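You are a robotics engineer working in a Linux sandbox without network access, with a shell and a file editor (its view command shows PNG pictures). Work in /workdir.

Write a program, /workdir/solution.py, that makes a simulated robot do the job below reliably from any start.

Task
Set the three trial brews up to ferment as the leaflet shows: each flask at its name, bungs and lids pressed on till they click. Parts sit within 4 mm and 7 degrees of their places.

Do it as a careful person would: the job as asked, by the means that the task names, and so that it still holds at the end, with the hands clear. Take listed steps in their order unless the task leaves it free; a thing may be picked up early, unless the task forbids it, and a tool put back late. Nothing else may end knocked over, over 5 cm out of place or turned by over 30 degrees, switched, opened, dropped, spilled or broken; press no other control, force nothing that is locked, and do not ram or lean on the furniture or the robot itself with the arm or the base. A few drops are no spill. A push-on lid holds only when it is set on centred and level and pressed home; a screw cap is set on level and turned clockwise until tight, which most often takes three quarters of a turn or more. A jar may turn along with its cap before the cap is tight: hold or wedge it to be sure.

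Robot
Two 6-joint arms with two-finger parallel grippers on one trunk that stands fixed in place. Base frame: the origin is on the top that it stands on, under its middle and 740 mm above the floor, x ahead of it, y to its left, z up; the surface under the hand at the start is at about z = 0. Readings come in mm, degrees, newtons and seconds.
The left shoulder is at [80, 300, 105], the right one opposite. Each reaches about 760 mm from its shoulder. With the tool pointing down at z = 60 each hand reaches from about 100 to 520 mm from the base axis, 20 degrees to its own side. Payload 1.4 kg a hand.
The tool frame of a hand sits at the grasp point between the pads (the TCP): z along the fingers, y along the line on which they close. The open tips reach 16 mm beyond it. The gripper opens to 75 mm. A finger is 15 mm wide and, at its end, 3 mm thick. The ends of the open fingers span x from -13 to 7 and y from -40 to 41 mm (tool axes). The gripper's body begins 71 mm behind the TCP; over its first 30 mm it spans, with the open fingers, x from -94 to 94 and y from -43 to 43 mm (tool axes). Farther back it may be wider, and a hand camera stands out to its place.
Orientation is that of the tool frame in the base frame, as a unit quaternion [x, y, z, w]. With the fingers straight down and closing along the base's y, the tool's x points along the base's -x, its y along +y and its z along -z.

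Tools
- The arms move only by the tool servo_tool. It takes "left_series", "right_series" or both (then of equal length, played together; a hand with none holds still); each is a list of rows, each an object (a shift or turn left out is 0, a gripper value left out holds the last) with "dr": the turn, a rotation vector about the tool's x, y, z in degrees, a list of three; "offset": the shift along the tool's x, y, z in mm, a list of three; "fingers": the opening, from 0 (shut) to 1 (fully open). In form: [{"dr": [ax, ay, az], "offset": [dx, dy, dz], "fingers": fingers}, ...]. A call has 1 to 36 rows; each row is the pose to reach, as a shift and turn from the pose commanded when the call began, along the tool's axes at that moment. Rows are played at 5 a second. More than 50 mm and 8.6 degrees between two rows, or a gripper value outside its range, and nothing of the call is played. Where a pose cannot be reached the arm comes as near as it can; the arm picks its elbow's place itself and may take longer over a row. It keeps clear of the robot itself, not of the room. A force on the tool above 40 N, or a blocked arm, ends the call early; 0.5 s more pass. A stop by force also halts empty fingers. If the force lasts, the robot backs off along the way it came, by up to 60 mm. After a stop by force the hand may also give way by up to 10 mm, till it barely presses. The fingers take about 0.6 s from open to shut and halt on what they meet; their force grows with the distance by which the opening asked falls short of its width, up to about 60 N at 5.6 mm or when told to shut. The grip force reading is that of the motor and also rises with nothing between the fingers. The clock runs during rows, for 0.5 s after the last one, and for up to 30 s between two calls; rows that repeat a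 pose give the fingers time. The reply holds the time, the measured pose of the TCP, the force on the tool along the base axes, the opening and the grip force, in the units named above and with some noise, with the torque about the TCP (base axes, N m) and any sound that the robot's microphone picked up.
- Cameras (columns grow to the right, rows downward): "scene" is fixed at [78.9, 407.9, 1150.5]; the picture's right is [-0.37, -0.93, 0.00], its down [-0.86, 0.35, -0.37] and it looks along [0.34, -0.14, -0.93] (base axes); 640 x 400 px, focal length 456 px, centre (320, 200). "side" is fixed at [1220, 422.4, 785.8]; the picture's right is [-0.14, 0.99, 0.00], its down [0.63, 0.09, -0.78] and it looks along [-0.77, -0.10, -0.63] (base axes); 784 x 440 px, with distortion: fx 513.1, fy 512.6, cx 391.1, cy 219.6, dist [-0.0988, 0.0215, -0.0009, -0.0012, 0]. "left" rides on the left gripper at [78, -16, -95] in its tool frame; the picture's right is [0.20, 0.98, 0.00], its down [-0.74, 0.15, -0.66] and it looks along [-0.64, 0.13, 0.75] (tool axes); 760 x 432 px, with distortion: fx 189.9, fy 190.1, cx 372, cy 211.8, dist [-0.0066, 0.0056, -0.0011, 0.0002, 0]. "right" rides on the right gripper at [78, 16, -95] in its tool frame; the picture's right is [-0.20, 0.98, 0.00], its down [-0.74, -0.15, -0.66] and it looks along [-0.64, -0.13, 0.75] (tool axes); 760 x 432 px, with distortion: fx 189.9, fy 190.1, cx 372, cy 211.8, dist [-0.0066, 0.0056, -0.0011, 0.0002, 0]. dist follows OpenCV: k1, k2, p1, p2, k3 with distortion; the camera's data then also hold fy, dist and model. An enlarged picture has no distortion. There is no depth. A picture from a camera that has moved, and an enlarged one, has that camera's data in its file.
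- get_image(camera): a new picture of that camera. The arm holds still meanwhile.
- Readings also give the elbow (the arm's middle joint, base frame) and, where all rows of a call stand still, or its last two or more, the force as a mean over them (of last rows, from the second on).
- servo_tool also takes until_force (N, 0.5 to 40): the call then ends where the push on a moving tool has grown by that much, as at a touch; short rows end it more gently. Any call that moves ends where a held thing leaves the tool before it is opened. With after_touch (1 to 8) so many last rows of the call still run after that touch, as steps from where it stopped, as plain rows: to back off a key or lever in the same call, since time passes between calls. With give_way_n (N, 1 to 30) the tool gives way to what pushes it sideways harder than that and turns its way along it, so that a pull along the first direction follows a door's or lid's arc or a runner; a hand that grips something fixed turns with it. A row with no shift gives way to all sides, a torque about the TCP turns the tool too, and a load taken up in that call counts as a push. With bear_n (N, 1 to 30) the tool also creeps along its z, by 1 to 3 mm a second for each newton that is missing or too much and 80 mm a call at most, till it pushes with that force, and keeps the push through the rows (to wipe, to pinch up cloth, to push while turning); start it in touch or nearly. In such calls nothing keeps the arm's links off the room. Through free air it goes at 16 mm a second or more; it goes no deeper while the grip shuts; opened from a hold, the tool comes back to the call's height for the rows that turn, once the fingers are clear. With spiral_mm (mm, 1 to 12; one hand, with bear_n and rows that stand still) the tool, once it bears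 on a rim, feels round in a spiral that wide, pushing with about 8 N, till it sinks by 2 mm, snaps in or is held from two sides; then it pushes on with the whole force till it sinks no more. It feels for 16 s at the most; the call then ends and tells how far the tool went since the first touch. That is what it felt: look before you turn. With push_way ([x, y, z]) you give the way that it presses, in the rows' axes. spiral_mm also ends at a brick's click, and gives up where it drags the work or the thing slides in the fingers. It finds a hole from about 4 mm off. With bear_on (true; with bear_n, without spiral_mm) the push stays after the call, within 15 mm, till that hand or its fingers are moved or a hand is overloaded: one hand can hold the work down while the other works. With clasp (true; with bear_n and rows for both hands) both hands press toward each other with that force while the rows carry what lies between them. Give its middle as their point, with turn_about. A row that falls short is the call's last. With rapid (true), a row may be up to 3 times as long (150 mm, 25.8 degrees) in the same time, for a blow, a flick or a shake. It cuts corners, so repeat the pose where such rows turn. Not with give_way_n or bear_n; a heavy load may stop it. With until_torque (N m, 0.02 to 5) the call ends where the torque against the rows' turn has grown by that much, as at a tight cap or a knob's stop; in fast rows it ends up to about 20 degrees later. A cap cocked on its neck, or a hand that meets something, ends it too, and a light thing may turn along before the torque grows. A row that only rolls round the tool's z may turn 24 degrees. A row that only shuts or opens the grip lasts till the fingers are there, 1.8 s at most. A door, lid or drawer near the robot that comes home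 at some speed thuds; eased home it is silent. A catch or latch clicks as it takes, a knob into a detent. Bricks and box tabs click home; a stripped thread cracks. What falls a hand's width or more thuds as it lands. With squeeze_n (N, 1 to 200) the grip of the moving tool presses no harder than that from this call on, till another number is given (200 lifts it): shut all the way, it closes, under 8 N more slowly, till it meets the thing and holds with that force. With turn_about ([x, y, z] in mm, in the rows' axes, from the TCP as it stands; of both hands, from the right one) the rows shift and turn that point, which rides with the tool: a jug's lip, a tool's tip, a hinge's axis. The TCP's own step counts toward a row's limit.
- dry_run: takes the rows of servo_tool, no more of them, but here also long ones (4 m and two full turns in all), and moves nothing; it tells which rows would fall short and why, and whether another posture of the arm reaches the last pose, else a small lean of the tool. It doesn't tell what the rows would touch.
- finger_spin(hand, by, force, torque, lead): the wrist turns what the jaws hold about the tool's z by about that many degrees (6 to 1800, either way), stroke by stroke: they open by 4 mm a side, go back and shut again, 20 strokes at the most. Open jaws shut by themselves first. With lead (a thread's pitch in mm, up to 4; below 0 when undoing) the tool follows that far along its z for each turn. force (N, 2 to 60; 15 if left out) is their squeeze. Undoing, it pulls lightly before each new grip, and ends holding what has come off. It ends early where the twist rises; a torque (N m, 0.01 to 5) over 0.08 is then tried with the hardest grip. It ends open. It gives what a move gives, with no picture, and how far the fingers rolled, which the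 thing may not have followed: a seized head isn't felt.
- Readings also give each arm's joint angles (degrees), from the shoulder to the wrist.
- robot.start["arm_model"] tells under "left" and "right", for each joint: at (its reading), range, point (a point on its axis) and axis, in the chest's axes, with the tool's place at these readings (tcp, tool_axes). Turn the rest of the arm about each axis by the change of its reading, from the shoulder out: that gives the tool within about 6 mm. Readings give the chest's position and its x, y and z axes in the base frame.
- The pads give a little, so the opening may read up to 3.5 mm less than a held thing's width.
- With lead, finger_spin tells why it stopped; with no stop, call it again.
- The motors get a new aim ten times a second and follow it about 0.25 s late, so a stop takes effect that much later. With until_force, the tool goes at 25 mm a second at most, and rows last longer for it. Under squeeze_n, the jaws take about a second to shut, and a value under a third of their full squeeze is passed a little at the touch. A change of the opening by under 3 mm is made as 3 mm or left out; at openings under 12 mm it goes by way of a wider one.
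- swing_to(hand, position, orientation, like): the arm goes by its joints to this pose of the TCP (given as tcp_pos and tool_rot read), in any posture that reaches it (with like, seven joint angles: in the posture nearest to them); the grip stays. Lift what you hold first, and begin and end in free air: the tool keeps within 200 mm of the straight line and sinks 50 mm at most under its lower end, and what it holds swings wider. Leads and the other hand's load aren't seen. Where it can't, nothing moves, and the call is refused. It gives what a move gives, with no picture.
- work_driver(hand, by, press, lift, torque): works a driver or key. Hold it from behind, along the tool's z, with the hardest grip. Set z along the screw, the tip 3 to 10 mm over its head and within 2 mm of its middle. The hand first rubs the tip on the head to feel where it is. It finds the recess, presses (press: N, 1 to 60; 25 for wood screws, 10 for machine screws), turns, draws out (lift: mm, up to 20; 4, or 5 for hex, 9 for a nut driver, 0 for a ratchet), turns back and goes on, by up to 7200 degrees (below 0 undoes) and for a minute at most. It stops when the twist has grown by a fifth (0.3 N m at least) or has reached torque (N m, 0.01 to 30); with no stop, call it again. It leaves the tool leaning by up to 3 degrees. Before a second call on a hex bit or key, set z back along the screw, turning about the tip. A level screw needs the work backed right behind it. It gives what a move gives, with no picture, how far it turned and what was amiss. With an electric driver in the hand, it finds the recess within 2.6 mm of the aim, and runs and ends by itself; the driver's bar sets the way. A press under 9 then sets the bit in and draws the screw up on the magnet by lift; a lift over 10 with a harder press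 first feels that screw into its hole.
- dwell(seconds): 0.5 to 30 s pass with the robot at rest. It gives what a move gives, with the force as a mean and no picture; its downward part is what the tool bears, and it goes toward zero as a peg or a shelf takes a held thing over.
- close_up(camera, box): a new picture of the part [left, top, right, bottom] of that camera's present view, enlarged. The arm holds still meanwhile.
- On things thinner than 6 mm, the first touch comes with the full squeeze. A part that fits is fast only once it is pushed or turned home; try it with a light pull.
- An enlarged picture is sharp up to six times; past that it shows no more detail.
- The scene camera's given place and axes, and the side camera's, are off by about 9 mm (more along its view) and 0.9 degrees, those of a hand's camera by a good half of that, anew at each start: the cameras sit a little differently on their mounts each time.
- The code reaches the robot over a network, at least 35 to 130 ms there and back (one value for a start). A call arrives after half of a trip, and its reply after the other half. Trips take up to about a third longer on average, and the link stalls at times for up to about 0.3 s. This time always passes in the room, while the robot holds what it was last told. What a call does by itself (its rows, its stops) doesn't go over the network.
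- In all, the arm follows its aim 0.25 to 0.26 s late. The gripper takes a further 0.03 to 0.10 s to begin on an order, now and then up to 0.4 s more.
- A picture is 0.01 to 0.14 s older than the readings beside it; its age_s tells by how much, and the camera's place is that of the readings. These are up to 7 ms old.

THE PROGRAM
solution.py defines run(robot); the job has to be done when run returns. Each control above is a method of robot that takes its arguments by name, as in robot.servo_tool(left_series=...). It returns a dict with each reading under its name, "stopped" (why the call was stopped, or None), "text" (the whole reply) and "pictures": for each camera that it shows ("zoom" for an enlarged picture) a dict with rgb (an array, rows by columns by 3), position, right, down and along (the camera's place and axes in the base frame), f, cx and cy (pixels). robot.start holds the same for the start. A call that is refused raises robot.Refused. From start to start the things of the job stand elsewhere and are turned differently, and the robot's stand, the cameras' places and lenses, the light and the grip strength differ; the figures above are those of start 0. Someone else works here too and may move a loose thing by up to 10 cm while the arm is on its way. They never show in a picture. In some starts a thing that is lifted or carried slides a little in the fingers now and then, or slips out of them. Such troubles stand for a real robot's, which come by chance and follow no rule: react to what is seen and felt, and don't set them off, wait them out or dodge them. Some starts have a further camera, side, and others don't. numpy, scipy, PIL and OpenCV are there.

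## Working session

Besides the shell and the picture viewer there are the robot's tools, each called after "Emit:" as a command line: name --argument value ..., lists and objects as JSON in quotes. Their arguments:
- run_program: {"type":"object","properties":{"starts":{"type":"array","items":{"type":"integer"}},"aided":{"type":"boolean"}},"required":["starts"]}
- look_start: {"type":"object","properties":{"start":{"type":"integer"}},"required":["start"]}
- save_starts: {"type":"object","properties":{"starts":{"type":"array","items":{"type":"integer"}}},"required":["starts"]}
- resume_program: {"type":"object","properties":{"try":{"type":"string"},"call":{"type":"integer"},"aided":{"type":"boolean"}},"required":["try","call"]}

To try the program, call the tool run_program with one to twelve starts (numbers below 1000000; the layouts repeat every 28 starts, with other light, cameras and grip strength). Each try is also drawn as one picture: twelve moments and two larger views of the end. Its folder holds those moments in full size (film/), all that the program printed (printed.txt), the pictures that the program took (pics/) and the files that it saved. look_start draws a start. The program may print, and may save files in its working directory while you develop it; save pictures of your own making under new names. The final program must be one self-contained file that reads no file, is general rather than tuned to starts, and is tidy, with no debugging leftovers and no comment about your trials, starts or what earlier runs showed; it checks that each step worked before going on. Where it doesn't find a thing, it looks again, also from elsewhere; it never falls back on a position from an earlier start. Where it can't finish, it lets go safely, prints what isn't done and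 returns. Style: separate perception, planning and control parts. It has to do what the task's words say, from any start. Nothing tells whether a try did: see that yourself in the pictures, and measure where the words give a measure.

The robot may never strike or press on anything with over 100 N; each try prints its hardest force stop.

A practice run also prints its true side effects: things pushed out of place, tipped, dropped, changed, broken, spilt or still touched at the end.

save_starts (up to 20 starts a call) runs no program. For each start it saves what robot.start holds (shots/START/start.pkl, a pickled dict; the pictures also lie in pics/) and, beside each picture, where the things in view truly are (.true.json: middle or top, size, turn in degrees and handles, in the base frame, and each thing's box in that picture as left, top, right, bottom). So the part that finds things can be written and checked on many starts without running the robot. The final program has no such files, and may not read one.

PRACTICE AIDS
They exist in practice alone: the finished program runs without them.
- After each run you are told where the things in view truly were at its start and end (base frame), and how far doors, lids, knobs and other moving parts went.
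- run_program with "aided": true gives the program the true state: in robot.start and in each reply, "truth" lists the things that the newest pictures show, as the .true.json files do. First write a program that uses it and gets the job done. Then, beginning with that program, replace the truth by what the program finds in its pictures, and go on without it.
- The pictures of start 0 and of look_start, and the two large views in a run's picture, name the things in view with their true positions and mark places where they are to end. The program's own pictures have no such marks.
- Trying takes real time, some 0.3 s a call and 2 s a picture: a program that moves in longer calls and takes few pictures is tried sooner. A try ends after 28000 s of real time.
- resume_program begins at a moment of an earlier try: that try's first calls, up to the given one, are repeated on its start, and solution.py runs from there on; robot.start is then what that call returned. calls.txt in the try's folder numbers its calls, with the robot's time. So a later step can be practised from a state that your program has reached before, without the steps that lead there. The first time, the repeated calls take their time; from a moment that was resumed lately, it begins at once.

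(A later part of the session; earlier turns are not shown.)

```bash
cd /workdir && wc -l src/* tools/debug.py && cat src/a_base.py src/b_shapes.py
```

```text
   208 src/a_base.py
   381 src/b_shapes.py
   197 src/c_edges.py
   207 src/d_world.py
   213 src/e_eyes.py
   225 src/f_find.py
   193 src/g_plan.py
   230 src/h_grips.py
   149 src/i_control.py
   150 src/j_handle.py
    70 src/k_task.py
    96 tools/debug.py
  2319 total
"""Sets up the three trial brews as the leaflet shows.

Parts of this file:
  MODEL       frames, the arm's kinematics and the shapes of the things
  PERCEPTION  finding things in pictures, and a filter that calibrates arm and cameras from them
  PLANNING    grips and collision-free ways
  CONTROL     moving the soft arm exactly, and pressing with it
  TASK        the leaflet's steps, each checked before the next

Lengths are in mm and angles in radians, unless a name says otherwise.
"""
import itertools
import re

import cv2
import numpy as np
from scipy.ndimage import gaussian_filter1d
from scipy.sparse.csgraph import dijkstra
from scipy.spatial import ConvexHull, KDTree
from scipy.spatial.transform import Rotation

DEG = np.pi / 180
UP = np.array([0.0, 0.0, 1.0])


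class Failure(Exception):
    """A step that can't be done as things stand."""


# ======================================================================================
# MODEL: frames
# ======================================================================================

def unit(v):
    return v / np.maximum(np.linalg.norm(v, axis=-1, keepdims=True), 1e-9)


def wrap(angle):
    return (angle + np.pi) % (2 * np.pi) - np.pi


def turn(axis, angle):
    """Rotation matrices about x, y or z (axis 0, 1, 2), for any shape of angle."""
    c, s = np.cos(angle), np.sin(angle)
    i, j = (axis + 1) % 3, (axis + 2) % 3
    out = np.zeros(np.shape(angle) + (3, 3))
    out[..., axis, axis] = 1
    out[..., i, i] = out[..., j, j] = c
    out[..., j, i] = s
    out[..., i, j] = -s
    return out


def frame(position=(0, 0, 0), rotation=np.eye(3)):
    out = np.zeros(np.broadcast_shapes(np.shape(position)[:-1], rotation.shape[:-2]) + (4, 4))
    out[..., :3, :3], out[..., :3, 3], out[..., 3, 3] = rotation, position, 1
    return out


def upright(position, yaw=0.0):
    return frame(position, turn(2, yaw))


def inverse(pose):
    return frame(-pose[:3, :3].T @ pose[:3, 3], pose[:3, :3].T)


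def apply(pose, points):
    return np.asarray(points, float) @ pose[:3, :3].T + pose[:3, 3]


def shifted(pose, shift):
    return frame(pose[..., :3, 3] + shift, pose[..., :3, :3])


def twist_to_frame(twist):
    return frame(twist[:3], cv2.Rodrigues(np.array(twist[3:], float))[0])


def frame_to_twist(pose):
    return np.r_[pose[:3, 3], Rotation.from_matrix(pose[:3, :3]).as_rotvec()]


def yaw_of(pose):
    return np.arctan2(pose[1, 0], pose[0, 0])


def tilt_of(pose):
    return np.arccos(np.clip(pose[2, 2], -1, 1))


def cross_matrix(v):
    return np.array([[0, -v[2], v[1]], [v[2], 0, -v[0]], [-v[1], v[0], 0]])


def adjoint(pose):
    """Carries a small twist from the axes of pose into those of its parent."""
    out = np.zeros((6, 6))
    out[:3, :3] = out[3:, 3:] = pose[:3, :3]
    out[:3, 3:] = cross_matrix(pose[:3, 3]) @ pose[:3, :3]
    return out


# ======================================================================================
# MODEL: the arm
# ======================================================================================

TOOL_DOWN = np.diag([-1.0, 1.0, -1.0])


def tool_rotation(heading, pitch, bank=0.0):
    """A tool that leans from straight down by pitch towards heading, its closing line off level by bank."""
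    return turn(2, heading) @ turn(0, bank) @ turn(1, -np.asarray(pitch)) @ TOOL_DOWN


def tool_angles(tool):
    """Heading, pitch and bank, for any batch of tool poses."""
    return (np.arctan2(-tool[..., 0, 1], tool[..., 1, 1]), np.arctan2(-tool[..., 2, 0], -tool[..., 2, 2]),
            np.arcsin(np.clip(tool[..., 2, 1], -1, 1)))


class Kinematics:
    """One arm. Joints are counted from the posture with the upper arm up and the tool down."""

    AXES = (2, 1, 1, 1, 0, 2)
    LINKS = np.array([[20, 0, 105], [0, 0, 264], [245, 0, 60], [0, 0, -74], [0, 0, 0], [-44, 0, -166.3]])
    MASSES = ((1, (0, 0, 132), 1.47), (2, (122, 0, 54), 0.98), (3, (0, 0, -50), 0.47),
              (4, (0, 0, -10), 0.4), (5, (0, 0, -70), 0.7))
    STIFFNESS = np.array([80.0, 80, 80, 10, 10, 10])                 # N m per radian
    # How far a moving joint stops short: without load, and for each N m of its motor.
    FRICTION = np.array([[0.25, 0.12, 0.1, 0.1, 0.32, 0.4], [0.05, 0.067, 0.065, 0.28, 0.28, 0.28]]) * DEG

    def __init__(self, side):
        self.side = side
        self.sign = 1 if side == "left" else -1
        self.base = np.array([60.0, 300 * self.sign, 0])
        self.low = np.array([-160.5 - 12.5 * self.sign, -88, -88, -178, -88, -118]) * DEG
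        self.high = np.array([160.5 - 12.5 * self.sign, 118, 85, -2, 88, 118]) * DEG

    def from_reading(self, angles):
        a, s = angles, self.sign
        return np.array([-s * a[0], a[1], a[3] - 90, a[4] - 90, s * (a[5] - 90), s * a[6]]) * DEG

    def to_reading(self, q):
        q, s = np.degrees(q).tolist(), self.sign
        return [-s * q[0], q[1], 0.0, q[2] + 90, q[3] + 90, s * q[4] + 90, s * q[5]]

    def links(self, q):
        """Origins and rotations of the six links, and the TCP, for any batch of postures."""
        q = np.asarray(q, float)
        origin, rotation = np.broadcast_to(self.base, q.shape[:-1] + (3,)), np.eye(3)
        origins, rotations = [], []
        for j, axis in enumerate(self.AXES):
            rotation = rotation @ turn(axis, q[..., j])
            origins.append(origin)
            rotations.append(rotation)
            origin = origin + rotation @ self.LINKS[j]
        return np.stack(origins, -2), np.stack(rotations, -3), origin

    def forward(self, q):
        _, rotations, tcp = self.links(q)
        return frame(tcp, rotations[..., 5, :, :] @ TOOL_DOWN)

    def jacobian(self, q):
        """The TCP's shift and turn in base axes for each joint."""
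        origins, rotations, tcp = self.links(q)
        axes = rotations[np.arange(6), :, self.AXES]
        return np.vstack([np.cross(axes, tcp - origins).T, axes.T])

    def lag_for(self, q, force):
        """How far the motors must aim ahead for the TCP to exert a force."""
        return 1e-3 * self.jacobian(q)[:3].T @ force / self.STIFFNESS

    def friction(self, q, lag):
        return self.FRICTION[0] + self.FRICTION[1] * np.abs(self.STIFFNESS * lag - self.gravity_torque(q))

    def gravity_torque(self, q):
        origins, rotations, _ = self.links(q)
        axes = rotations[np.arange(6), :, self.AXES]
        torque = np.zeros(6)
        for link, centre, mass in self.MASSES:
            arms = origins[link] + rotations[link] @ centre - origins[:link + 1]
            torque[:link + 1] -= 9.81e-3 * mass * (axes[:link + 1] * np.cross(arms, UP)).sum(1)
        return torque

    def inverse(self, pose):
        """Elbow-up postures for any batch of poses; NaN where the pose is too far."""
        flange = pose[..., :3, :3] @ TOOL_DOWN
        wrist = pose[..., :3, 3] - flange @ self.LINKS[5] - self.base
        bearing = np.arctan2(wrist[..., 1], wrist[..., 0])
        rest = turn(2, -bearing) @ flange
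        pitch = np.arctan2(rest[..., 0, 2], rest[..., 2, 2])
        swing = np.arcsin(np.clip(-rest[..., 1, 2], -1, 1))
        roll = np.arctan2(rest[..., 1, 0], rest[..., 1, 1])
        upper, fore, drop = self.LINKS[1, 2], np.linalg.norm(self.LINKS[2]), -self.LINKS[3, 2]
        out = np.hypot(wrist[..., 0], wrist[..., 1]) - self.LINKS[0, 0] + drop * np.sin(pitch)
        height = wrist[..., 2] - self.LINKS[0, 2] + drop * np.cos(pitch)
        cosine = (out ** 2 + height ** 2 - upper ** 2 - fore ** 2) / (2 * upper * fore)
        bend = np.arccos(np.where(np.abs(cosine) <= 1, cosine, np.nan))
        shoulder = np.arctan2(out, height) - np.arctan2(fore * np.sin(bend), upper + fore * np.cos(bend))
        elbow = bend - np.arctan2(self.LINKS[2, 0], self.LINKS[2, 2])
        return np.stack([bearing, shoulder, elbow, pitch - shoulder - elbow, swing, roll], -1)

    def room(self, q):
        """How far the nearest joint is from its limit; below 0 if the posture can't be had."""
        return np.nan_to_num(np.minimum(q - self.low, self.high - q), nan=-1.0).min(-1)


# ======================================================================================
# MODEL: the things
# ======================================================================================

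# Colour under neutral light, how far its hue may stray, and the least share of its saturation.
MATERIALS = {
    "any": ((128, 128, 128), 9.0, 1.0),
    "table": ((135, 160, 178), 0.035, 0.3),
    "red": ((165, 62, 44), 0.06, 0.6),
    "yellow": ((210, 178, 42), 0.06, 0.45),
    "green": ((66, 138, 66), 0.05, 0.45),
    "blue": ((70, 108, 185), 0.05, 0.6),
    "cider": ((195, 128, 30), 0.06, 0.5),
    "plum": ((112, 32, 56), 0.07, 0.45),
    "ginger": ((192, 186, 138), 0.035, 0.5),
    "water": ((160, 192, 215), 0.04, 0.3),
    "paper": ((214, 208, 188), 0.035, 0.2),
    "white": ((192, 190, 185), 0.04, 0.0),
    "wood": ((178, 134, 76), 0.045, 0.6),
    "dark": ((78, 80, 84), 0.05, 0.0),
}
MATERIAL_INDEX = {name: i for i, name in enumerate(MATERIALS)}
ANY = MATERIAL_INDEX["any"]


class Outline:
    """Samples of a thing's edges in its own axes.

    Each has a point, a tangent, a direction into the face that is seen beside it, that face's
    material, the material on the other side (ANY for the background) and whether it is seen.
    """

    FIELDS = ("points", "tangents", "inward", "inner", "outer", "seen")

    def __init__(self, points, tangents, inward, inner, outer, seen):
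        count = len(points)
        self.points = np.asarray(points, float)
        self.tangents = np.broadcast_to(tangents, (count, 3))
        self.inward = np.broadcast_to(inward, (count, 3))
        self.inner = np.broadcast_to(inner, count)
        self.outer = np.broadcast_to(outer, count)
        self.seen = np.broadcast_to(seen, count)

    @classmethod
    def join(cls, outlines):
        return cls(*(np.concatenate([getattr(o, name) for o in outlines]) for name in cls.FIELDS))

    def pick(self, mask):
        return Outline(*(getattr(self, name)[mask] for name in self.FIELDS))


class Hull:
    """A convex solid, as the planes round some points."""

    def __init__(self, corners, planes=None):
        self.corners = np.asarray(corners, float)
        if planes is None:
            planes = np.unique(ConvexHull(self.corners).equations.round(5), axis=0)
        self.planes = planes

    def skin(self, step):
        """Points along the solid's edges and across its faces, about step apart."""
        triangles = self.corners[ConvexHull(self.corners).simplices]
        ends = np.concatenate([triangles[:, [0, 1]], triangles[:, [1, 2]], triangles[:, [0, 2]]])
        share = np.linspace(0, 1, 13)[:, None, None]
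        points = np.concatenate([self.corners, (share * ends[:, 0] + (1 - share) * ends[:, 1]).reshape(-1, 3)])
        return points[np.unique(np.floor(points / step), axis=0, return_index=True)[1]]

    def moved(self, pose):
        normals = self.planes[:, :3] @ pose[:3, :3].T
        return Hull(apply(pose, self.corners), np.c_[normals, self.planes[:, 3] - normals @ pose[:3, 3]])

    def distance(self, points):
        """Distance from outside; a little short of the truth beside edges."""
        return (points @ self.planes[:, :3].T + self.planes[:, 3]).max(-1)

    def hides(self, points, eye, margin=0.0):
        """Whether the solid, grown by margin, lies between each point and the eye."""
        start = self.planes[:, :3] @ eye + self.planes[:, 3] - margin
        slope = (points - eye) @ self.planes[:, :3].T
        cut = -start / np.where(np.abs(slope) < 1e-9, 1e-9, slope)
        enter = np.where(slope < 0, cut, 0).max(1)
        leave = np.where(slope >= 0, cut, 1).min(1)
        return enter < leave


def box_hull(low, high):
    return Hull(list(itertools.product(*zip(low, high))))


def round_hull(rings, centre=(0, 0)):
    angles = np.arange(16) * np.pi / 8
    return Hull([(centre[0] + r * np.cos(a), centre[1] + r * np.sin(a), z) for r, z in rings for a in angles])


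class Lathe:
    """A turned shape. Each row is (radius, height, material of the face that follows, use).

    The rows run from the bottom outwards, up, and inwards. In use, "o" says that the ring at
    the row is a usable edge and "|" that the face after it has a usable silhouette.
    """

    def __init__(self, rows, centre=(0, 0), step=3.0):
        self.profile = np.array([row[:2] for row in rows], float)
        self.materials = [MATERIAL_INDEX[row[2]] for row in rows]
        self.uses = [row[3] for row in rows]
        self.centre = np.array([*centre, 0.0])
        self.counts = [int(np.clip(2 * np.pi * r / step, 16, 48)) for r in self.profile[:, 0]]
        lengths = np.linalg.norm(np.diff(self.profile, axis=0), axis=1)
        self.side_counts = np.clip(lengths / (0.6 * step), 2, 14).astype(int)

    def outline(self, eye):
        eye = eye - self.centre
        along = unit(np.diff(self.profile, axis=0))
        parts = [self._ring(i, along, eye) for i, use in enumerate(self.uses) if "o" in use]
        parts += [self._sides(i, along[i], eye) for i, use in enumerate(self.uses) if "|" in use]
        out = Outline.join(parts)
        out.seen = out.seen & ~self._hides(out.points, eye)
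        out.points = out.points + self.centre
        return out

    @staticmethod
    def _spun(vector, angles):
        return np.c_[vector[..., 0] * np.cos(angles), vector[..., 0] * np.sin(angles), vector[..., 1] + 0 * angles]

    def _ring(self, i, along, eye):
        angles = np.arange(self.counts[i]) * 2 * np.pi / self.counts[i]
        points = self._spun(self.profile[i], angles)
        sight = unit(eye - points)
        before, after = ((self._spun(np.array([along[k, 1], -along[k, 0]]), angles) * sight).sum(1)
                         for k in (i - 1, i))
        use_after = after > before
        inward = np.where(use_after[:, None], self._spun(along[i], angles), self._spun(-along[i - 1], angles))
        inner = np.where(use_after, self.materials[i], self.materials[i - 1])
        other = np.where(use_after, self.materials[i - 1], self.materials[i])
        inner = np.where(np.maximum(before, after) < 0.35, ANY, inner)       # a face seen flat mirrors the room
        lesser = np.minimum(before, after)
        seen = (np.maximum(before, after) > 0.15) & ((lesser < 0) | (lesser > 0.08))
        tangents = np.c_[-np.sin(angles), np.cos(angles), 0 * angles]
        return Outline(points, tangents, inward, inner, np.where(lesser > 0, other, ANY), seen)

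    def _sides(self, i, along, eye):
        share = np.tile((np.arange(self.side_counts[i]) + 0.5) / self.side_counts[i], 2)
        spots = self.profile[i] + share[:, None] * (self.profile[i + 1] - self.profile[i])
        cosine = (spots[:, 0] + along[0] / along[1] * (eye[2] - spots[:, 1])) / max(np.hypot(*eye[:2]), 1e-6)
        hand = np.repeat([-1, 1], self.side_counts[i])
        angles = np.arctan2(eye[1], eye[0]) + hand * np.arccos(np.clip(cosine, -1, 1))
        inward = self._spun(np.array([-along[1], along[0]]), angles)
        return Outline(self._spun(spots, angles), self._spun(along, angles), inward,
                       self.materials[i], ANY, np.abs(cosine) < 0.9)

    def _hides(self, points, eye):
        outer = self.profile[:np.argmax(self.profile[:, 1]) + 1]
        rays = points[:, None] + np.geomspace(1, 160, 36)[:, None] * unit(eye - points)[:, None]
        radius = np.interp(rays[..., 2], outer[:, 1] + 1e-6 * np.arange(len(outer)), outer[:, 0], 0, 0)
        return (np.hypot(rays[..., 0], rays[..., 1]) < radius - 0.4).any(1)


class Block:
    """A box that stands on the table; its top may be narrower in y than its foot."""

    def __init__(self, size, material, top_width=None):
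        length, width, height = size
        corners = np.array([(x * length / 2, y * wide / 2, z) for x in (-1, 1) for y in (-1, 1)
                            for z, wide in ((0, width), (height, top_width or width))])
        self.hull = Hull(corners)
        self.material = MATERIAL_INDEX[material]
        on_face = np.abs(corners @ self.hull.planes[:, :3].T + self.hull.planes[:, 3]) < 0.05
        self.edges = [(corners[i], corners[j], self.hull.planes[on_face[i] & on_face[j], :3])
                      for i, j in itertools.combinations(range(8), 2) if (on_face[i] & on_face[j]).sum() == 2]

    def outline(self, eye):
        parts = []
        for start, end, normals in self.edges:
            count = int(np.clip(np.linalg.norm(end - start) / 10, 3, 24))
            points, tangent = start + np.linspace(0.05, 0.95, count)[:, None] * (end - start), unit(end - start)
            facing = unit(eye - points) @ normals.T
            inward = np.cross(normals, tangent)
            inward *= -np.sign((inward * normals[::-1]).sum(1))[:, None]
            seen = (facing.max(1) > 0.15) & (facing.min(1) < 0)
            parts.append(Outline(points, tangent, inward[facing.argmax(1)], self.material, ANY, seen))
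        return Outline.join(parts)


class Patch:
    """A coloured rectangle on a level, dark face."""

    def __init__(self, centre, half, material):
        self.centre, self.half = np.array(centre, float), np.array([*half, 0.0])
        self.material = MATERIAL_INDEX[material]

    def outline(self, eye):
        axes, parts = np.eye(3), []
        for (k, count, reach), s in itertools.product(((0, 8, 0.9), (1, 3, 0.5)), (-1, 1)):
            run = np.linspace(-reach, reach, count)[:, None] * axes[k]
            points = self.centre + (s * axes[1 - k] + run) * self.half
            parts.append(Outline(points, axes[k], -s * axes[1 - k], self.material, MATERIAL_INDEX["dark"],
                                 unit(eye - points)[:, 2] > 0.2))
        return Outline.join(parts)


class Pipe:
    """A pipe bent into an upside-down U in the x-z plane, with its long leg on the z axis."""

    def __init__(self, radius, span, top, bend, short_end):
        self.sizes = np.array([radius, span, top, bend, short_end], float)

    def centre_line(self):
        _, span, top, bend, short_end = self.sizes
        arc = np.linspace(0, np.pi / 2, 6)
        line = [(0, z) for z in np.linspace(3, top - bend - 4, 30)]
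        line += [(bend - bend * np.cos(a), top - bend + bend * np.sin(a)) for a in arc]
        line += [(x, top) for x in np.linspace(bend + 4, span - bend - 4, 14)]
        line += [(span - bend + bend * np.sin(a), top - bend + bend * np.cos(a)) for a in arc]
        line += [(span, z) for z in np.linspace(top - bend - 3, short_end + 2, 7)]
        return np.insert(np.array(line), 1, 0, axis=1)

    def outline(self, eye):
        line = self.centre_line()
        tangents = unit(np.gradient(line, axis=0))
        across = np.cross(tangents, unit(eye - line))
        seen = np.linalg.norm(across, axis=1) > 0.35
        return Outline.join([Outline(line + s * self.sizes[0] * unit(across), tangents, -s * unit(across),
                                     MATERIAL_INDEX["white"], ANY, seen) for s in (-1, 1)])


class Stroke:
    """A line that is an edge from wherever it is seen."""

    def __init__(self, corners, inward, material):
        self.corners, self.inward, self.material = np.array(corners, float), inward, MATERIAL_INDEX[material]

    def outline(self, eye):
        return Outline.join([Outline(a + np.linspace(0.12, 0.88, 9)[:, None] * (b - a), unit(b - a), self.inward,
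                                     self.material, ANY, True) for a, b in itertools.pairwise(self.corners)])


class Shape:
    """What a kind of thing looks like (pieces) and the room that it takes (hulls)."""

    def __init__(self, pieces, hulls):
        self.pieces, self.hulls = pieces, hulls
        self.corners = np.concatenate([hull.corners for hull in hulls])
        self.middle = (self.corners.min(0) + self.corners.max(0)) / 2
        self.height = self.corners[:, 2].max()
        self.skin = np.concatenate([hull.skin(20) for hull in hulls])
        self.size = np.ptp(self.corners, axis=0).max()

    def outline(self, eye):
        return Outline.join([piece.outline(eye) for piece in self.pieces])


class Squashed:
    """A shape that is pressed to a share of its size along an axis."""

    def __init__(self, shape, axis, share):
        self.shape, self.matrix = shape, np.eye(3) - (1 - share) * np.outer(axis, axis)

    def outline(self, eye):
        plain = self.shape.outline(np.linalg.solve(self.matrix, eye))
        return Outline(plain.points @ self.matrix, plain.tangents @ self.matrix, plain.inward @ self.matrix,
                       plain.inner, plain.outer, plain.seen)


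BREWS = ("cider", "plum", "ginger")
VESSELS = BREWS + ("water",)
WELLS = {"cider": (-145, 6, 8), "plum": (-40, 6, 8), "ginger": (65, 6, 8), "water": (155, 6, 8)}
STAND_TOP = 24.0
CUP_SEATS = ((-75, 0, 10), (-5, 0, 10))
TUBE_SEAT = (70, 0, 5)
TUBE_SPAN = 90.0


def flask_shape(liquid):
    return Shape([Lathe([(0, 0, liquid, ""), (33, 0, liquid, ""), (34.5, 3, liquid, ""), (34.5, 16, liquid, "|"),
                         (34.5, 32, liquid, ""), (36.25, 39.5, "paper", "o|"), (36.25, 75.9, liquid, "o"),
                         (34.5, 84, liquid, "|"), (34.5, 105.5, "any", "o"), (34.5, 110, "any", "|"),
                         (18, 127, "any", "o|"), (18, 151, "any", ""), (19.2, 151, "any", "|"),
                         (19.2, 155, "any", "o"), (14.4, 155, "any", "o"), (14.4, 130, "any", "")])],
                 [round_hull([(36, 0), (36, 109), (18, 127)]), round_hull([(18, 127), (19, 155)])])


def stand_shape():
    pieces = [Block((400, 110, STAND_TOP), "dark")]
    for name, (x, _, _) in WELLS.items():
        pieces += [Patch((x, -43.6, STAND_TOP), (35.1, 8.2), name), Patch((x, 50, STAND_TOP), (34.2, 3.6), name)]
    return Shape(pieces, [box_hull((-200, -55, 0), (200, 55, STAND_TOP))])


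def leaflet_shape():
    card = Block((420, 193, 265), "paper", top_width=6)
    return Shape([card], [card.hull])


SHAPES = {
    "stand": stand_shape(),
    **{name: flask_shape(name) for name in BREWS},
    "water": Shape([Lathe([(0, 0, "any", ""), (25.1, 0, "any", ""), (25.1, 8, "any", "|"), (25.1, 92, "any", ""),
                           (25.1, 104, "blue", ""), (26, 104, "blue", "o|"), (26, 115, "blue", "o"),
                           (10.4, 115, "blue", "o"), (8, 112.6, "blue", "")])],
                   [round_hull([(26, 0), (26, 115)])]),
    "bung": Shape([Lathe([(0, 0, "red", ""), (11.8, 0, "red", "o|"), (13.8, 7.5, "red", "|"), (13.8, 16, "red", ""),
                          (19, 16, "red", "o|"), (19, 28, "red", "o"), (6.6, 28, "red", "o"), (5.2, 26.6, "red", "")],
                         step=2.5)],
                  [round_hull([(12, 0), (14, 16)]), round_hull([(19, 16), (19, 28)])]),
    "float": Shape([Lathe([(0, 0, "yellow", ""), (10.5, 0, "yellow", "o|"), (10.5, 30, "yellow", "o"),
                           (0, 30, "yellow", "")], step=2.0)],
                   [round_hull([(10.5, 0), (10.5, 30)])]),
    "lid": Shape([Lathe([(0, 0, "green", ""), (21.3, 0, "green", "o|"), (21.3, 11.5, "green", "o"),
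                         (0, 11.5, "green", "")], step=2.5)],
                 [round_hull([(21.3, 0), (21.3, 11.5)])]),
    "cup": Shape([Lathe([(0, 0, "white", ""), (3.2, 0, "white", "o|"), (4.8, 3.5, "white", "|"), (4.8, 22, "white", ""),
                         (11, 22, "any", "|"), (17, 28, "white", "o|"), (17, 84, "white", "o"),
                         (14, 84, "white", "o"), (14, 30, "white", "")])],
                 [round_hull([(4.8, 0), (4.8, 22)]), round_hull([(11, 22), (17, 28), (17, 84)])]),
    "holder": Shape([Block((200, 70, 32), "wood"),
                     Lathe([(0, 32, "wood", ""), (11, 32, "wood", "|"), (11, 70, "wood", "o"), (6, 70, "wood", "")],
                           TUBE_SEAT[:2])],
                    [box_hull((-100, -35, 0), (100, 35, 32)), round_hull([(11, 32), (11, 70)], TUBE_SEAT[:2])]),
    "tube": Shape([Pipe(4.8, TUBE_SPAN, 161, 16.5, 122),
                   Lathe([(0, 96, "white", ""), (3.2, 96, "white", "o|"), (4.8, 100, "white", "|"),
                          (4.8, 116, "white", ""), (8, 116, "white", "o|"), (8, 120, "white", "o"),
                          (4.8, 120, "white", "")], (TUBE_SPAN, 0))],
                  [round_hull([(5, 0), (5, 160)]), box_hull((-5, -5, 154), (TUBE_SPAN + 5, 5, 166)),
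                   round_hull([(5, 96), (8, 118), (5, 160)], (TUBE_SPAN, 0))]),
    "leaflet": leaflet_shape(),
}


# ======================================================================================
# MODEL: the room that the robot takes
# ======================================================================================

def open_fingers_shape():
    """The open fingers' edges as the hand's own camera sees them."""
    outer = np.array([(7, 39.3, 15.4), (7.3, 43.9, -12.5), (8.8, 53, -36)])
    inner = np.array([(6.7, 37.2, 16), (-4.8, 37.3, 16.2), (-17.2, 37.4, 3.4), (-32.4, 38.2, -13.2)])
    strokes = [Stroke(line * (1, s, 1), (0, s * way, 0), "dark") for line, way in ((outer, -1), (inner, 1))
               for s in (-1, 1)]
    return Shape(strokes, [box_hull((-32, -53, -36), (10, 53, 16))])


OPEN = 75.0
# A finger in tool axes as (x, thickness, z): its tip, and the rest up to the gripper's body.
FINGER_PARTS = (((7, 2.5, 16), (-6, 2.5, 16), (7, 6.5, -12), (-32, 4, -12)),
                ((7, 6.5, -12), (-32, 4, -12), (7, 28, -68), (-50, 28, -68), (-100, 20, -68), (-100, 14, -62)))
FINGER_HULLS = [(s, Hull([(x, s * y, z) for x, thick, z in part for y in (0, thick)]))
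                for s in (-1, 1) for part in FINGER_PARTS]
GRIPPER_BODY = box_hull((-100, -56, -105), (6, 56, -68))
LINK_BALLS = ([(1, (0, 0, z), 44) for z in range(44, 221, 44)] + [(1, (0, 0, 264), 56)]
              + [(2, (x, 0, min(x, 60)), 42) for x in range(35, 246, 35)]
              + [(3, (x, 0, z), 44) for x, z in ((0, -10), (0, -45), (0, -74), (35, -45), (60, -70))]
              + [(5, (0, 0, z), 42) for z in (-25, -50)])
MAST = [round_hull([(50, 0), (50, 25), (40, 90)]),
        Hull([(x + dx, y, z) for x, z in ((3, 80), (-170, 600)) for dx in (-22, 22) for y in (-22, 22)])]


def finger_hulls(opening):
    return [hull.moved(frame((0, s * opening / 2, 0))) for s, hull in FINGER_HULLS]


def camera_balls(kinematics):
    """The hand camera and its stick in tool axes, as x, y, z and radius."""
    y = -18 * kinematics.sign
    return np.array([(86, y, -105, 18)] + [(x, y * (x + 44) / 130, -118 + 0.15 * x, 9) for x in (10, 25, 40, 55, 70)])


def link_balls(kinematics, q):
    """The arm's links as x, y, z and radius, for any batch of postures."""
    origins, rotations, _ = kinematics.links(q)
    links, centres, radii = (np.array(column) for column in zip(*LINK_BALLS))
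    centres = origins[..., links, :] + np.einsum("...nij,nj->...ni", rotations[..., links, :, :], centres)
    return np.concatenate([centres, np.broadcast_to(radii[:, None], centres.shape[:-1] + (1,))], -1)


def foot_hulls(kinematics):
    """The plate and the column that an arm stands on."""
    x, y, _ = kinematics.base
    return [box_hull((x - 38, y - 100, 0), (x + 38, y + 100, 8)), round_hull([(52, 0), (60, 140)], (x, y))]
```

```bash
cd /workdir && cat src/d_world.py src/e_eyes.py
```

```text
# ======================================================================================
# PERCEPTION: what is known about arms, cameras and things, and how well
# ======================================================================================

def spread(shift, angle_deg):
    """Six standard deviations of a pose; each argument is one number or three."""
    return np.r_[np.broadcast_to(shift, 3), np.broadcast_to(angle_deg, 3) * DEG]


class Body:
    """A thing or a camera, with its pose in the axes of its parent (None is the base)."""

    def __init__(self, kind, local, parent=None):
        self.kind, self.local, self.parent = kind, local, parent
        self.shape = SHAPES.get(kind)
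        self.block = None

    @property
    def pose(self):
        return self.local if self.parent is None else self.parent.pose @ self.local

    @property
    def held(self):
        return isinstance(self.parent, Hand)

    @property
    def looks(self):
        """Its shape as it is now: a rubber bung gives in a grip."""
        if self.kind == "bung" and self.held:
            return Squashed(self.shape, self.local[1, :3], min(1.0, (self.parent.opening + 1.2) / self.shape.size))
        return self.shape

    def hulls(self):
        pose = self.pose
        return [hull.moved(pose) for hull in self.shape.hulls]

    def jacobian(self, size):
        """How the errors in the filter move this body, in its own axes."""
        out = np.zeros((6, size))
        if self.parent is not None:
            out += adjoint(inverse(self.local)) @ self.parent.jacobian(size)
        out[:, self.block] += np.eye(6)
        return out

    def correct(self, step):
        self.local = self.local @ twist_to_frame(step)


class Hand:
    """Where a tool truly is. The arm's foot is a little off, and each joint departs from its reading
    by an offset, by flex and play that follow the motor's torque, and by a wobble."""

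    DOUBT = np.array([[0.1, 1, 1, 3, 1.5, 1.5], [0.02, 0.02, 0.02, 0.3, 0.5, 0.5], [0.15, 0.1, 0.1, 0.25, 0.15, 0.15],
                      [0.06, 0.04, 0.04, 0.08, 0.1, 0.1]]) * DEG
    USUAL = np.array([[0] * 6, [-0.02, -0.02, -0.02, -0.3, -0.5, -0.5], [-0.12, -0.05, -0.05, -0.1, -0.05, -0.05],
                      [0] * 6]) * DEG
    shape = None

    def __init__(self, side):
        self.side, self.kinematics = side, Kinematics(side)
        self.foot = Body("foot", frame(self.kinematics.base))
        self.errors = self.USUAL.copy()
        self.read, self.command = np.zeros(6), np.zeros(6)
        self.opening = OPEN
        self.block = None

    def causes(self, read, lag):
        stiffness = self.kinematics.STIFFNESS
        torque = stiffness * lag - self.kinematics.gravity_torque(read)
        return np.array([np.ones(6), torque, np.tanh(torque / (0.1 * DEG * stiffness)), np.ones(6)])

    def departure(self, read, lag):
        """The true joint angles less the read ones, with the motors aiming lag ahead."""
        return (self.causes(read, lag) * self.errors).sum(0)

    @property
    def misplacement(self):
        return self.foot.pose @ frame(-self.kinematics.base)

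    @property
    def posture(self):
        return self.read + self.departure(self.read, self.command - self.read)

    @property
    def pose(self):
        return self.misplacement @ self.kinematics.forward(self.posture)

    def posture_for(self, poses):
        return self.kinematics.inverse(inverse(self.misplacement) @ poses)

    def room(self, postures):
        """How far the joints are from their limits, truly and as read."""
        return np.minimum(self.kinematics.room(postures), self.kinematics.room(postures - self.errors[0]))

    def balls(self, postures):
        balls = link_balls(self.kinematics, postures)
        balls[..., :3] = apply(self.misplacement, balls[..., :3])
        return balls

    def jacobian(self, size):
        posture = self.posture
        tool = self.kinematics.forward(posture)
        own_axes = np.kron(np.eye(2), tool[:3, :3].T) @ self.kinematics.jacobian(posture)
        out = adjoint(inverse(tool) @ frame(self.kinematics.base)) @ self.foot.jacobian(size)
        out[:, self.block] = np.hstack([own_axes * cause for cause in self.causes(self.read, self.command - self.read)])
        return out

    def correct(self, step):
        self.errors += step.reshape(self.errors.shape)


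class World:
    """A Kalman filter over all bodies and hands."""

    def __init__(self):
        self.covariance = np.zeros((0, 0))
        self.members, self.things = [], []
        self.fence = None
        self.hands = {side: self.add(Hand(side), Hand.DOUBT.ravel()) for side in ("left", "right")}
        for hand in self.hands.values():
            self.add(hand.foot, spread((12, 12, 6), (1, 1, 1.5)))

    def add(self, member, sigmas):
        size = len(self.covariance)
        member.block = slice(size, size + len(sigmas))
        self.covariance = np.pad(self.covariance, (0, len(sigmas)))
        self.members.append(member)
        self.loosen(member, sigmas)
        return member

    def all(self, *kinds):
        return [thing for thing in self.things if thing.kind in kinds]

    def one(self, kind):
        return self.all(kind)[0]

    def carried(self, hand):
        return next((thing for thing in self.things if thing.parent is hand), None)

    def loosen(self, member, sigmas):
        self.covariance[member.block, member.block] += np.diag(np.square(sigmas))

    def reset(self, body, local, parent, sigmas):
        """Forgets where a body was."""
        body.local, body.parent = local, parent
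        self.covariance[body.block, :] = self.covariance[:, body.block] = 0
        self.loosen(body, sigmas)

    def relation(self, body, reference):
        """The body's pose in the axes of reference, and how the filter's errors move it."""
        size = len(self.covariance)
        if reference is None:
            return body.pose, body.jacobian(size)
        pose = inverse(reference.pose) @ body.pose
        return pose, body.jacobian(size) - adjoint(inverse(pose)) @ reference.jacobian(size)

    def doubt(self, body, reference):
        """The covariance of the body's pose relative to reference, in the body's axes."""
        jacobian = self.relation(body, reference)[1]
        return jacobian @ self.covariance @ jacobian.T

    def attach(self, body, parent):
        """From now on the body moves with parent."""
        change = np.eye(len(self.covariance))
        body.local, change[body.block] = self.relation(body, parent)
        body.parent = parent
        self.covariance = change @ self.covariance @ change.T

    def set_posture(self, hand, read):
        """Takes a new reading; the wobble is forgotten as far as the joints have moved."""
        travel = np.abs(read - hand.read)
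        keep = np.exp(-(travel + 0.3 * travel.max()) / (5 * DEG))
        rows = np.arange(hand.block.stop - 6, hand.block.stop)
        hand.read = read
        hand.errors[-1] *= keep
        self.covariance[rows, :] *= keep[:, None]
        self.covariance[:, rows] *= keep
        self.covariance[rows, rows] += (1 - keep ** 2) * Hand.DOUBT[-1] ** 2

    def observe(self, body, reference, pose, information, twist=np.zeros(6), limit=np.inf):
        """Takes in that the body lies at pose (moved by twist) in the axes of reference.

        Refuses, and gives False, if that is more than limit standard deviations from what is known.
        """
        values, vectors = np.linalg.eigh((information + information.T) / 2)
        whiten = (vectors * np.sqrt(np.maximum(values, 0))).T
        total = np.zeros(len(self.covariance))
        for turn_number in range(3):
            believed, jacobian = self.relation(body, reference)
            miss = whiten @ (twist - frame_to_twist(inverse(pose) @ believed))
            effect = whiten @ jacobian
            weight = np.linalg.inv(effect @ self.covariance @ effect.T + np.eye(6))
            if turn_number == 0 and miss @ weight @ miss > limit ** 2:
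                return False
            gain = self.covariance @ effect.T @ weight
            step = gain @ (miss + effect @ total) - total
            total += step
            for member in self.members:
                member.correct(step[member.block])
        self.covariance -= gain @ effect @ self.covariance
        self.covariance = (self.covariance + self.covariance.T) / 2
        return True

    def constrain(self, body, reference, pose, sigmas):
        self.observe(body, reference, pose, np.diag(1 / np.square(sigmas)))


# ======================================================================================
# PERCEPTION: taking pictures and reading things from them
# ======================================================================================

class Camera(Body):
    """A fixed camera, or one that rides on a hand."""

    def __init__(self, name, data, hand):
        self.lens = Picture(data)
        self.mount = self.lens.pose if hand is None else inverse(hand.kinematics.forward(hand.read)) @ self.lens.pose
        self.balance = np.ones(3)
        super().__init__(name, self.mount, hand)

    def sees(self, points):
        return self.lens.contains(apply(inverse(self.pose), points))

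    def box_round(self, points, margin):
        """The part of the view that holds these points, with a margin in mm; None if it has none of them."""
        points = apply(inverse(self.pose), points)
        points = points[points[:, 2] > 15]
        if not self.lens.contains(points).any():
            return None
        pixels, pad = self.lens.project(points), margin * self.lens.focal / points[:, 2:]
        low, high = np.maximum((pixels - pad).min(0), 0), np.minimum((pixels + pad).max(0), self.lens.size)
        half = np.maximum(high - low, self.lens.size / 6) / 2
        middle = np.clip((low + high) / 2, half, self.lens.size - half)
        return [int(v) for v in (*(middle - half), *(middle + half))]


class Group:
    """Several bodies as one shape, in the axes of the first."""

    def __init__(self, bodies, hidden):
        self.bodies, self.hidden = bodies, hidden
        self.poses = [inverse(bodies[0].pose) @ body.pose for body in bodies]

    def outline(self, eye):
        parts = []
        for body, pose in zip(self.bodies, self.poses):
            part = body.shape.outline(apply(inverse(pose), eye))
            part = part.pick(part.seen & ~self.hidden(body, apply(body.pose, part.points)))
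            parts.append(Outline(apply(pose, part.points), part.tangents @ pose[:3, :3].T,
                                 part.inward @ pose[:3, :3].T, part.inner, part.outer, True))
        return Outline.join(parts)


class Eyes:
    """Takes pictures and feeds what they show into the world's filter."""

    GOOD = 0.42          # the share of a thing's edges that must be found

    def __init__(self, robot, world):
        self.robot, self.world = robot, world
        self.rng = np.random.default_rng(0)
        self.cameras = {}
        for name in robot.start["pictures"]:
            hand, data = world.hands.get(name), robot.get_image(camera=name)["pictures"][name]
            doubt = spread((3, 3, 6), 0.5) if hand else spread((6, 6, 12), 0.8)
            self.cameras[name] = world.add(Camera(name, data, hand), doubt)
        self.fixed = [camera for camera in self.cameras.values() if camera.parent is None]
        self.fixed.sort(key=lambda camera: camera.pose[2, 2])

    def take(self, camera, box=None):
        if box is None:
            data = self.robot.get_image(camera=camera.kind)["pictures"][camera.kind]
        else:
            data = self.robot.close_up(camera=camera.kind, box=box)["pictures"]["zoom"]
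        picture, hand = Picture(data, camera.balance), camera.parent
        if hand is not None:
            read = hand.kinematics.inverse(picture.pose @ inverse(camera.mount))
            if np.abs(read - hand.read).max() < 1.5 * DEG:
                self.world.set_posture(hand, read)
        return picture

    # ---------------------------------------------------------------- what hides what

    def robot_parts(self, camera):
        """The robot as hulls and balls, less what lies round this camera."""
        hulls, balls = list(MAST), []
        for hand in self.world.hands.values():
            pose = hand.pose
            hulls += [hull.moved(pose) for hull in finger_hulls(hand.opening) + [GRIPPER_BODY]]
            hulls += foot_hulls(hand.kinematics)
            balls.append(hand.balls(hand.posture))
            if camera.parent is not hand:
                own = camera_balls(hand.kinematics)
                balls.append(np.c_[apply(pose, own[:, :3]), own[:, 3]])
        return hulls, np.concatenate(balls)

    def hidden_test(self, camera, ignore=()):
        """A function that tells which points of a body the camera can't see for other things."""
        eye = camera.pose[:3, 3]
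        robot_hulls, balls = self.robot_parts(camera)
        things = {thing: thing.hulls() for thing in self.world.things if thing not in ignore}
        margin = 0.5 if camera.parent else 3.0

        def hidden(body, points):
            length = np.linalg.norm(points - eye, axis=1)
            rays = (points - eye) / length[:, None]
            along = np.clip(rays @ (balls[:, :3] - eye).T, 0, length[:, None])
            out = (np.linalg.norm(eye + along[..., None] * rays[:, None] - balls[:, :3], axis=2) < balls[:, 3]).any(1)
            for hull in robot_hulls:
                out |= hull.hides(points, eye, margin)
            for thing, hulls in things.items():
                if thing is not body:
                    touching = body is not None and (thing is body.parent or thing.parent is body)
                    for hull in hulls:
                        out |= hull.hides(points, eye, -0.3 if touching else 1.0)
            return out

        return hidden

    def in_view(self, camera, body):
        """The share of a body's edges that the camera would see now."""
        outline = body.shape.outline(apply(inverse(body.pose), camera.pose[:3, 3]))
        points = apply(body.pose, outline.points[outline.seen])
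        return np.mean(camera.sees(points) & ~self.hidden_test(camera)(body, points)) if len(points) else 0.0

    # ---------------------------------------------------------------- measuring

    def sight(self, camera, picture, body, shape=None, slack=spread(0.4, 0.4)):
        """Fits a body to a picture, without believing it yet."""
        expected, _ = self.world.relation(body, camera)
        covariance = self.world.doubt(body, camera) + np.diag(slack ** 2)
        test, pose = self.hidden_test(camera), camera.pose

        def hidden(points):
            return np.zeros(len(points), bool) if shape else test(body, apply(pose, points))

        return EdgeFit(picture, shape or body.looks, expected, covariance, hidden, self.rng).best()

    def believe(self, camera, body, sighting, floor=None):
        """Takes a sighting in, with the errors that a picture has beyond its noise."""
        middle = np.zeros(3) if body.shape is None else body.shape.middle
        ray = apply(inverse(sighting.pose), np.zeros(3)) - middle
        errors = np.diag((spread(0.15, 0.35) if floor is None else floor) ** 2)
        errors[:3, :3] += np.outer(ray, ray) * 0.003 ** 2
        about_middle = adjoint(frame(middle))
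        errors = about_middle @ errors @ about_middle.T
        information = np.linalg.solve(np.eye(6) + sighting.information @ errors, sighting.information)
        return self.world.observe(body, camera, sighting.pose, information, sighting.twist, limit=6.5)

    def measure(self, camera, picture, body, least=GOOD):
        sighting = self.sight(camera, picture, body)
        return sighting is not None and sighting.quality > least and self.believe(camera, body, sighting)

    def track(self, camera, picture, body, slack):
        """Measures a body that may have shifted by about slack since it was last seen."""
        near, far = self.sight(camera, picture, body), self.sight(camera, picture, body, slack=slack)
        known = near.quality if near else 0
        if known > self.GOOD and (far is None or far.quality < known + 0.08) and self.believe(camera, body, near):
            return True
        if far is None or far.quality < self.GOOD:
            return False
        self.world.loosen(body, slack)
        return self.believe(camera, body, far)

    def close_up(self, camera, bodies, points=None):
        """A picture that just holds these bodies, or these points on them."""
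        if points is None:
            points = np.concatenate([apply(body.pose, body.shape.corners) for body in bodies])
        doubt = max(np.sqrt(np.diag(self.world.doubt(body, camera))[:3].max()) for body in bodies)
        box = camera.box_round(points, 5 + 2.5 * doubt)
        return None if box is None else self.take(camera, box)

    def look(self, camera, bodies, points=None):
        """Measures bodies in one close-up; gives those that were seen."""
        picture = self.close_up(camera, bodies, points)
        return [body for body in bodies if picture is not None and self.measure(camera, picture, body)]

    def look_round(self, camera):
        """Measures the things that stand in the camera's whole view, which calibrates it and its arm."""
        picture = self.take(camera)
        eye = camera.pose[:3, 3]
        near = [thing for thing in self.world.things if thing.kind != "leaflet" and not thing.held
                and thing.shape.size / np.linalg.norm(apply(thing.pose, thing.shape.middle) - eye) > 0.1
                and self.in_view(camera, thing) > 0.3]
        near.sort(key=lambda thing: -thing.shape.size)
        if near and np.diag(self.world.doubt(near[0], camera))[3:].max() > DEG ** 2:
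            sighting = self.sight(camera, picture, near[0], Group(near, self.hidden_test(camera)))
            if sighting is None or sighting.quality < 0.35:
                return []
            self.believe(camera, near[0], sighting, spread(3, 0.7))
        return [thing for thing in near if self.measure(camera, picture, thing, 0.5)]

    # ---------------------------------------------------------------- setting the cameras up

    def balance_colours(self, camera, picture):
        """Takes out the camera's colour cast, judging by the bench between the robot's feet and ahead."""
        points = self.rng.uniform((60, -350, 0), (560, 500, 0), (4000, 3))
        points = points[camera.sees(points)]
        points = points[~self.hidden_test(camera)(None, points)] if self.world.things else points
        if len(points) < 50:
            return
        colours = picture.colours(picture.project(apply(inverse(camera.pose), points))[None])[0]
        bench = np.array(MATERIALS["table"][0], float)
        miss = np.linalg.norm(chroma(colours) - chroma(bench), axis=1)
        colour = np.median(colours[miss <= np.percentile(miss, 40)], axis=0)
        for _ in range(3):
            colour = np.median(colours[np.linalg.norm(chroma(colours) - chroma(colour), axis=1) < 0.04], axis=0)
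        gain = bench / colour
        camera.balance = camera.balance * np.clip(gain / gain.mean(), 0.75, 1.33)

    def find_fingers(self, camera):
        """Measures how a hand camera sits, from the open fingers in its picture."""
        hand, shape = camera.parent, open_fingers_shape()
        picture = self.take(camera, camera.box_round(apply(hand.pose, shape.corners), 10))
        expected, _ = self.world.relation(hand, camera)
        sighting = EdgeFit(picture, shape, expected, self.world.doubt(hand, camera),
                           lambda points: np.zeros(len(points), bool), self.rng).best()
        return sighting is not None and sighting.quality > 0.55 and self.believe(camera, hand, sighting, spread(0.5, 0.8))
```

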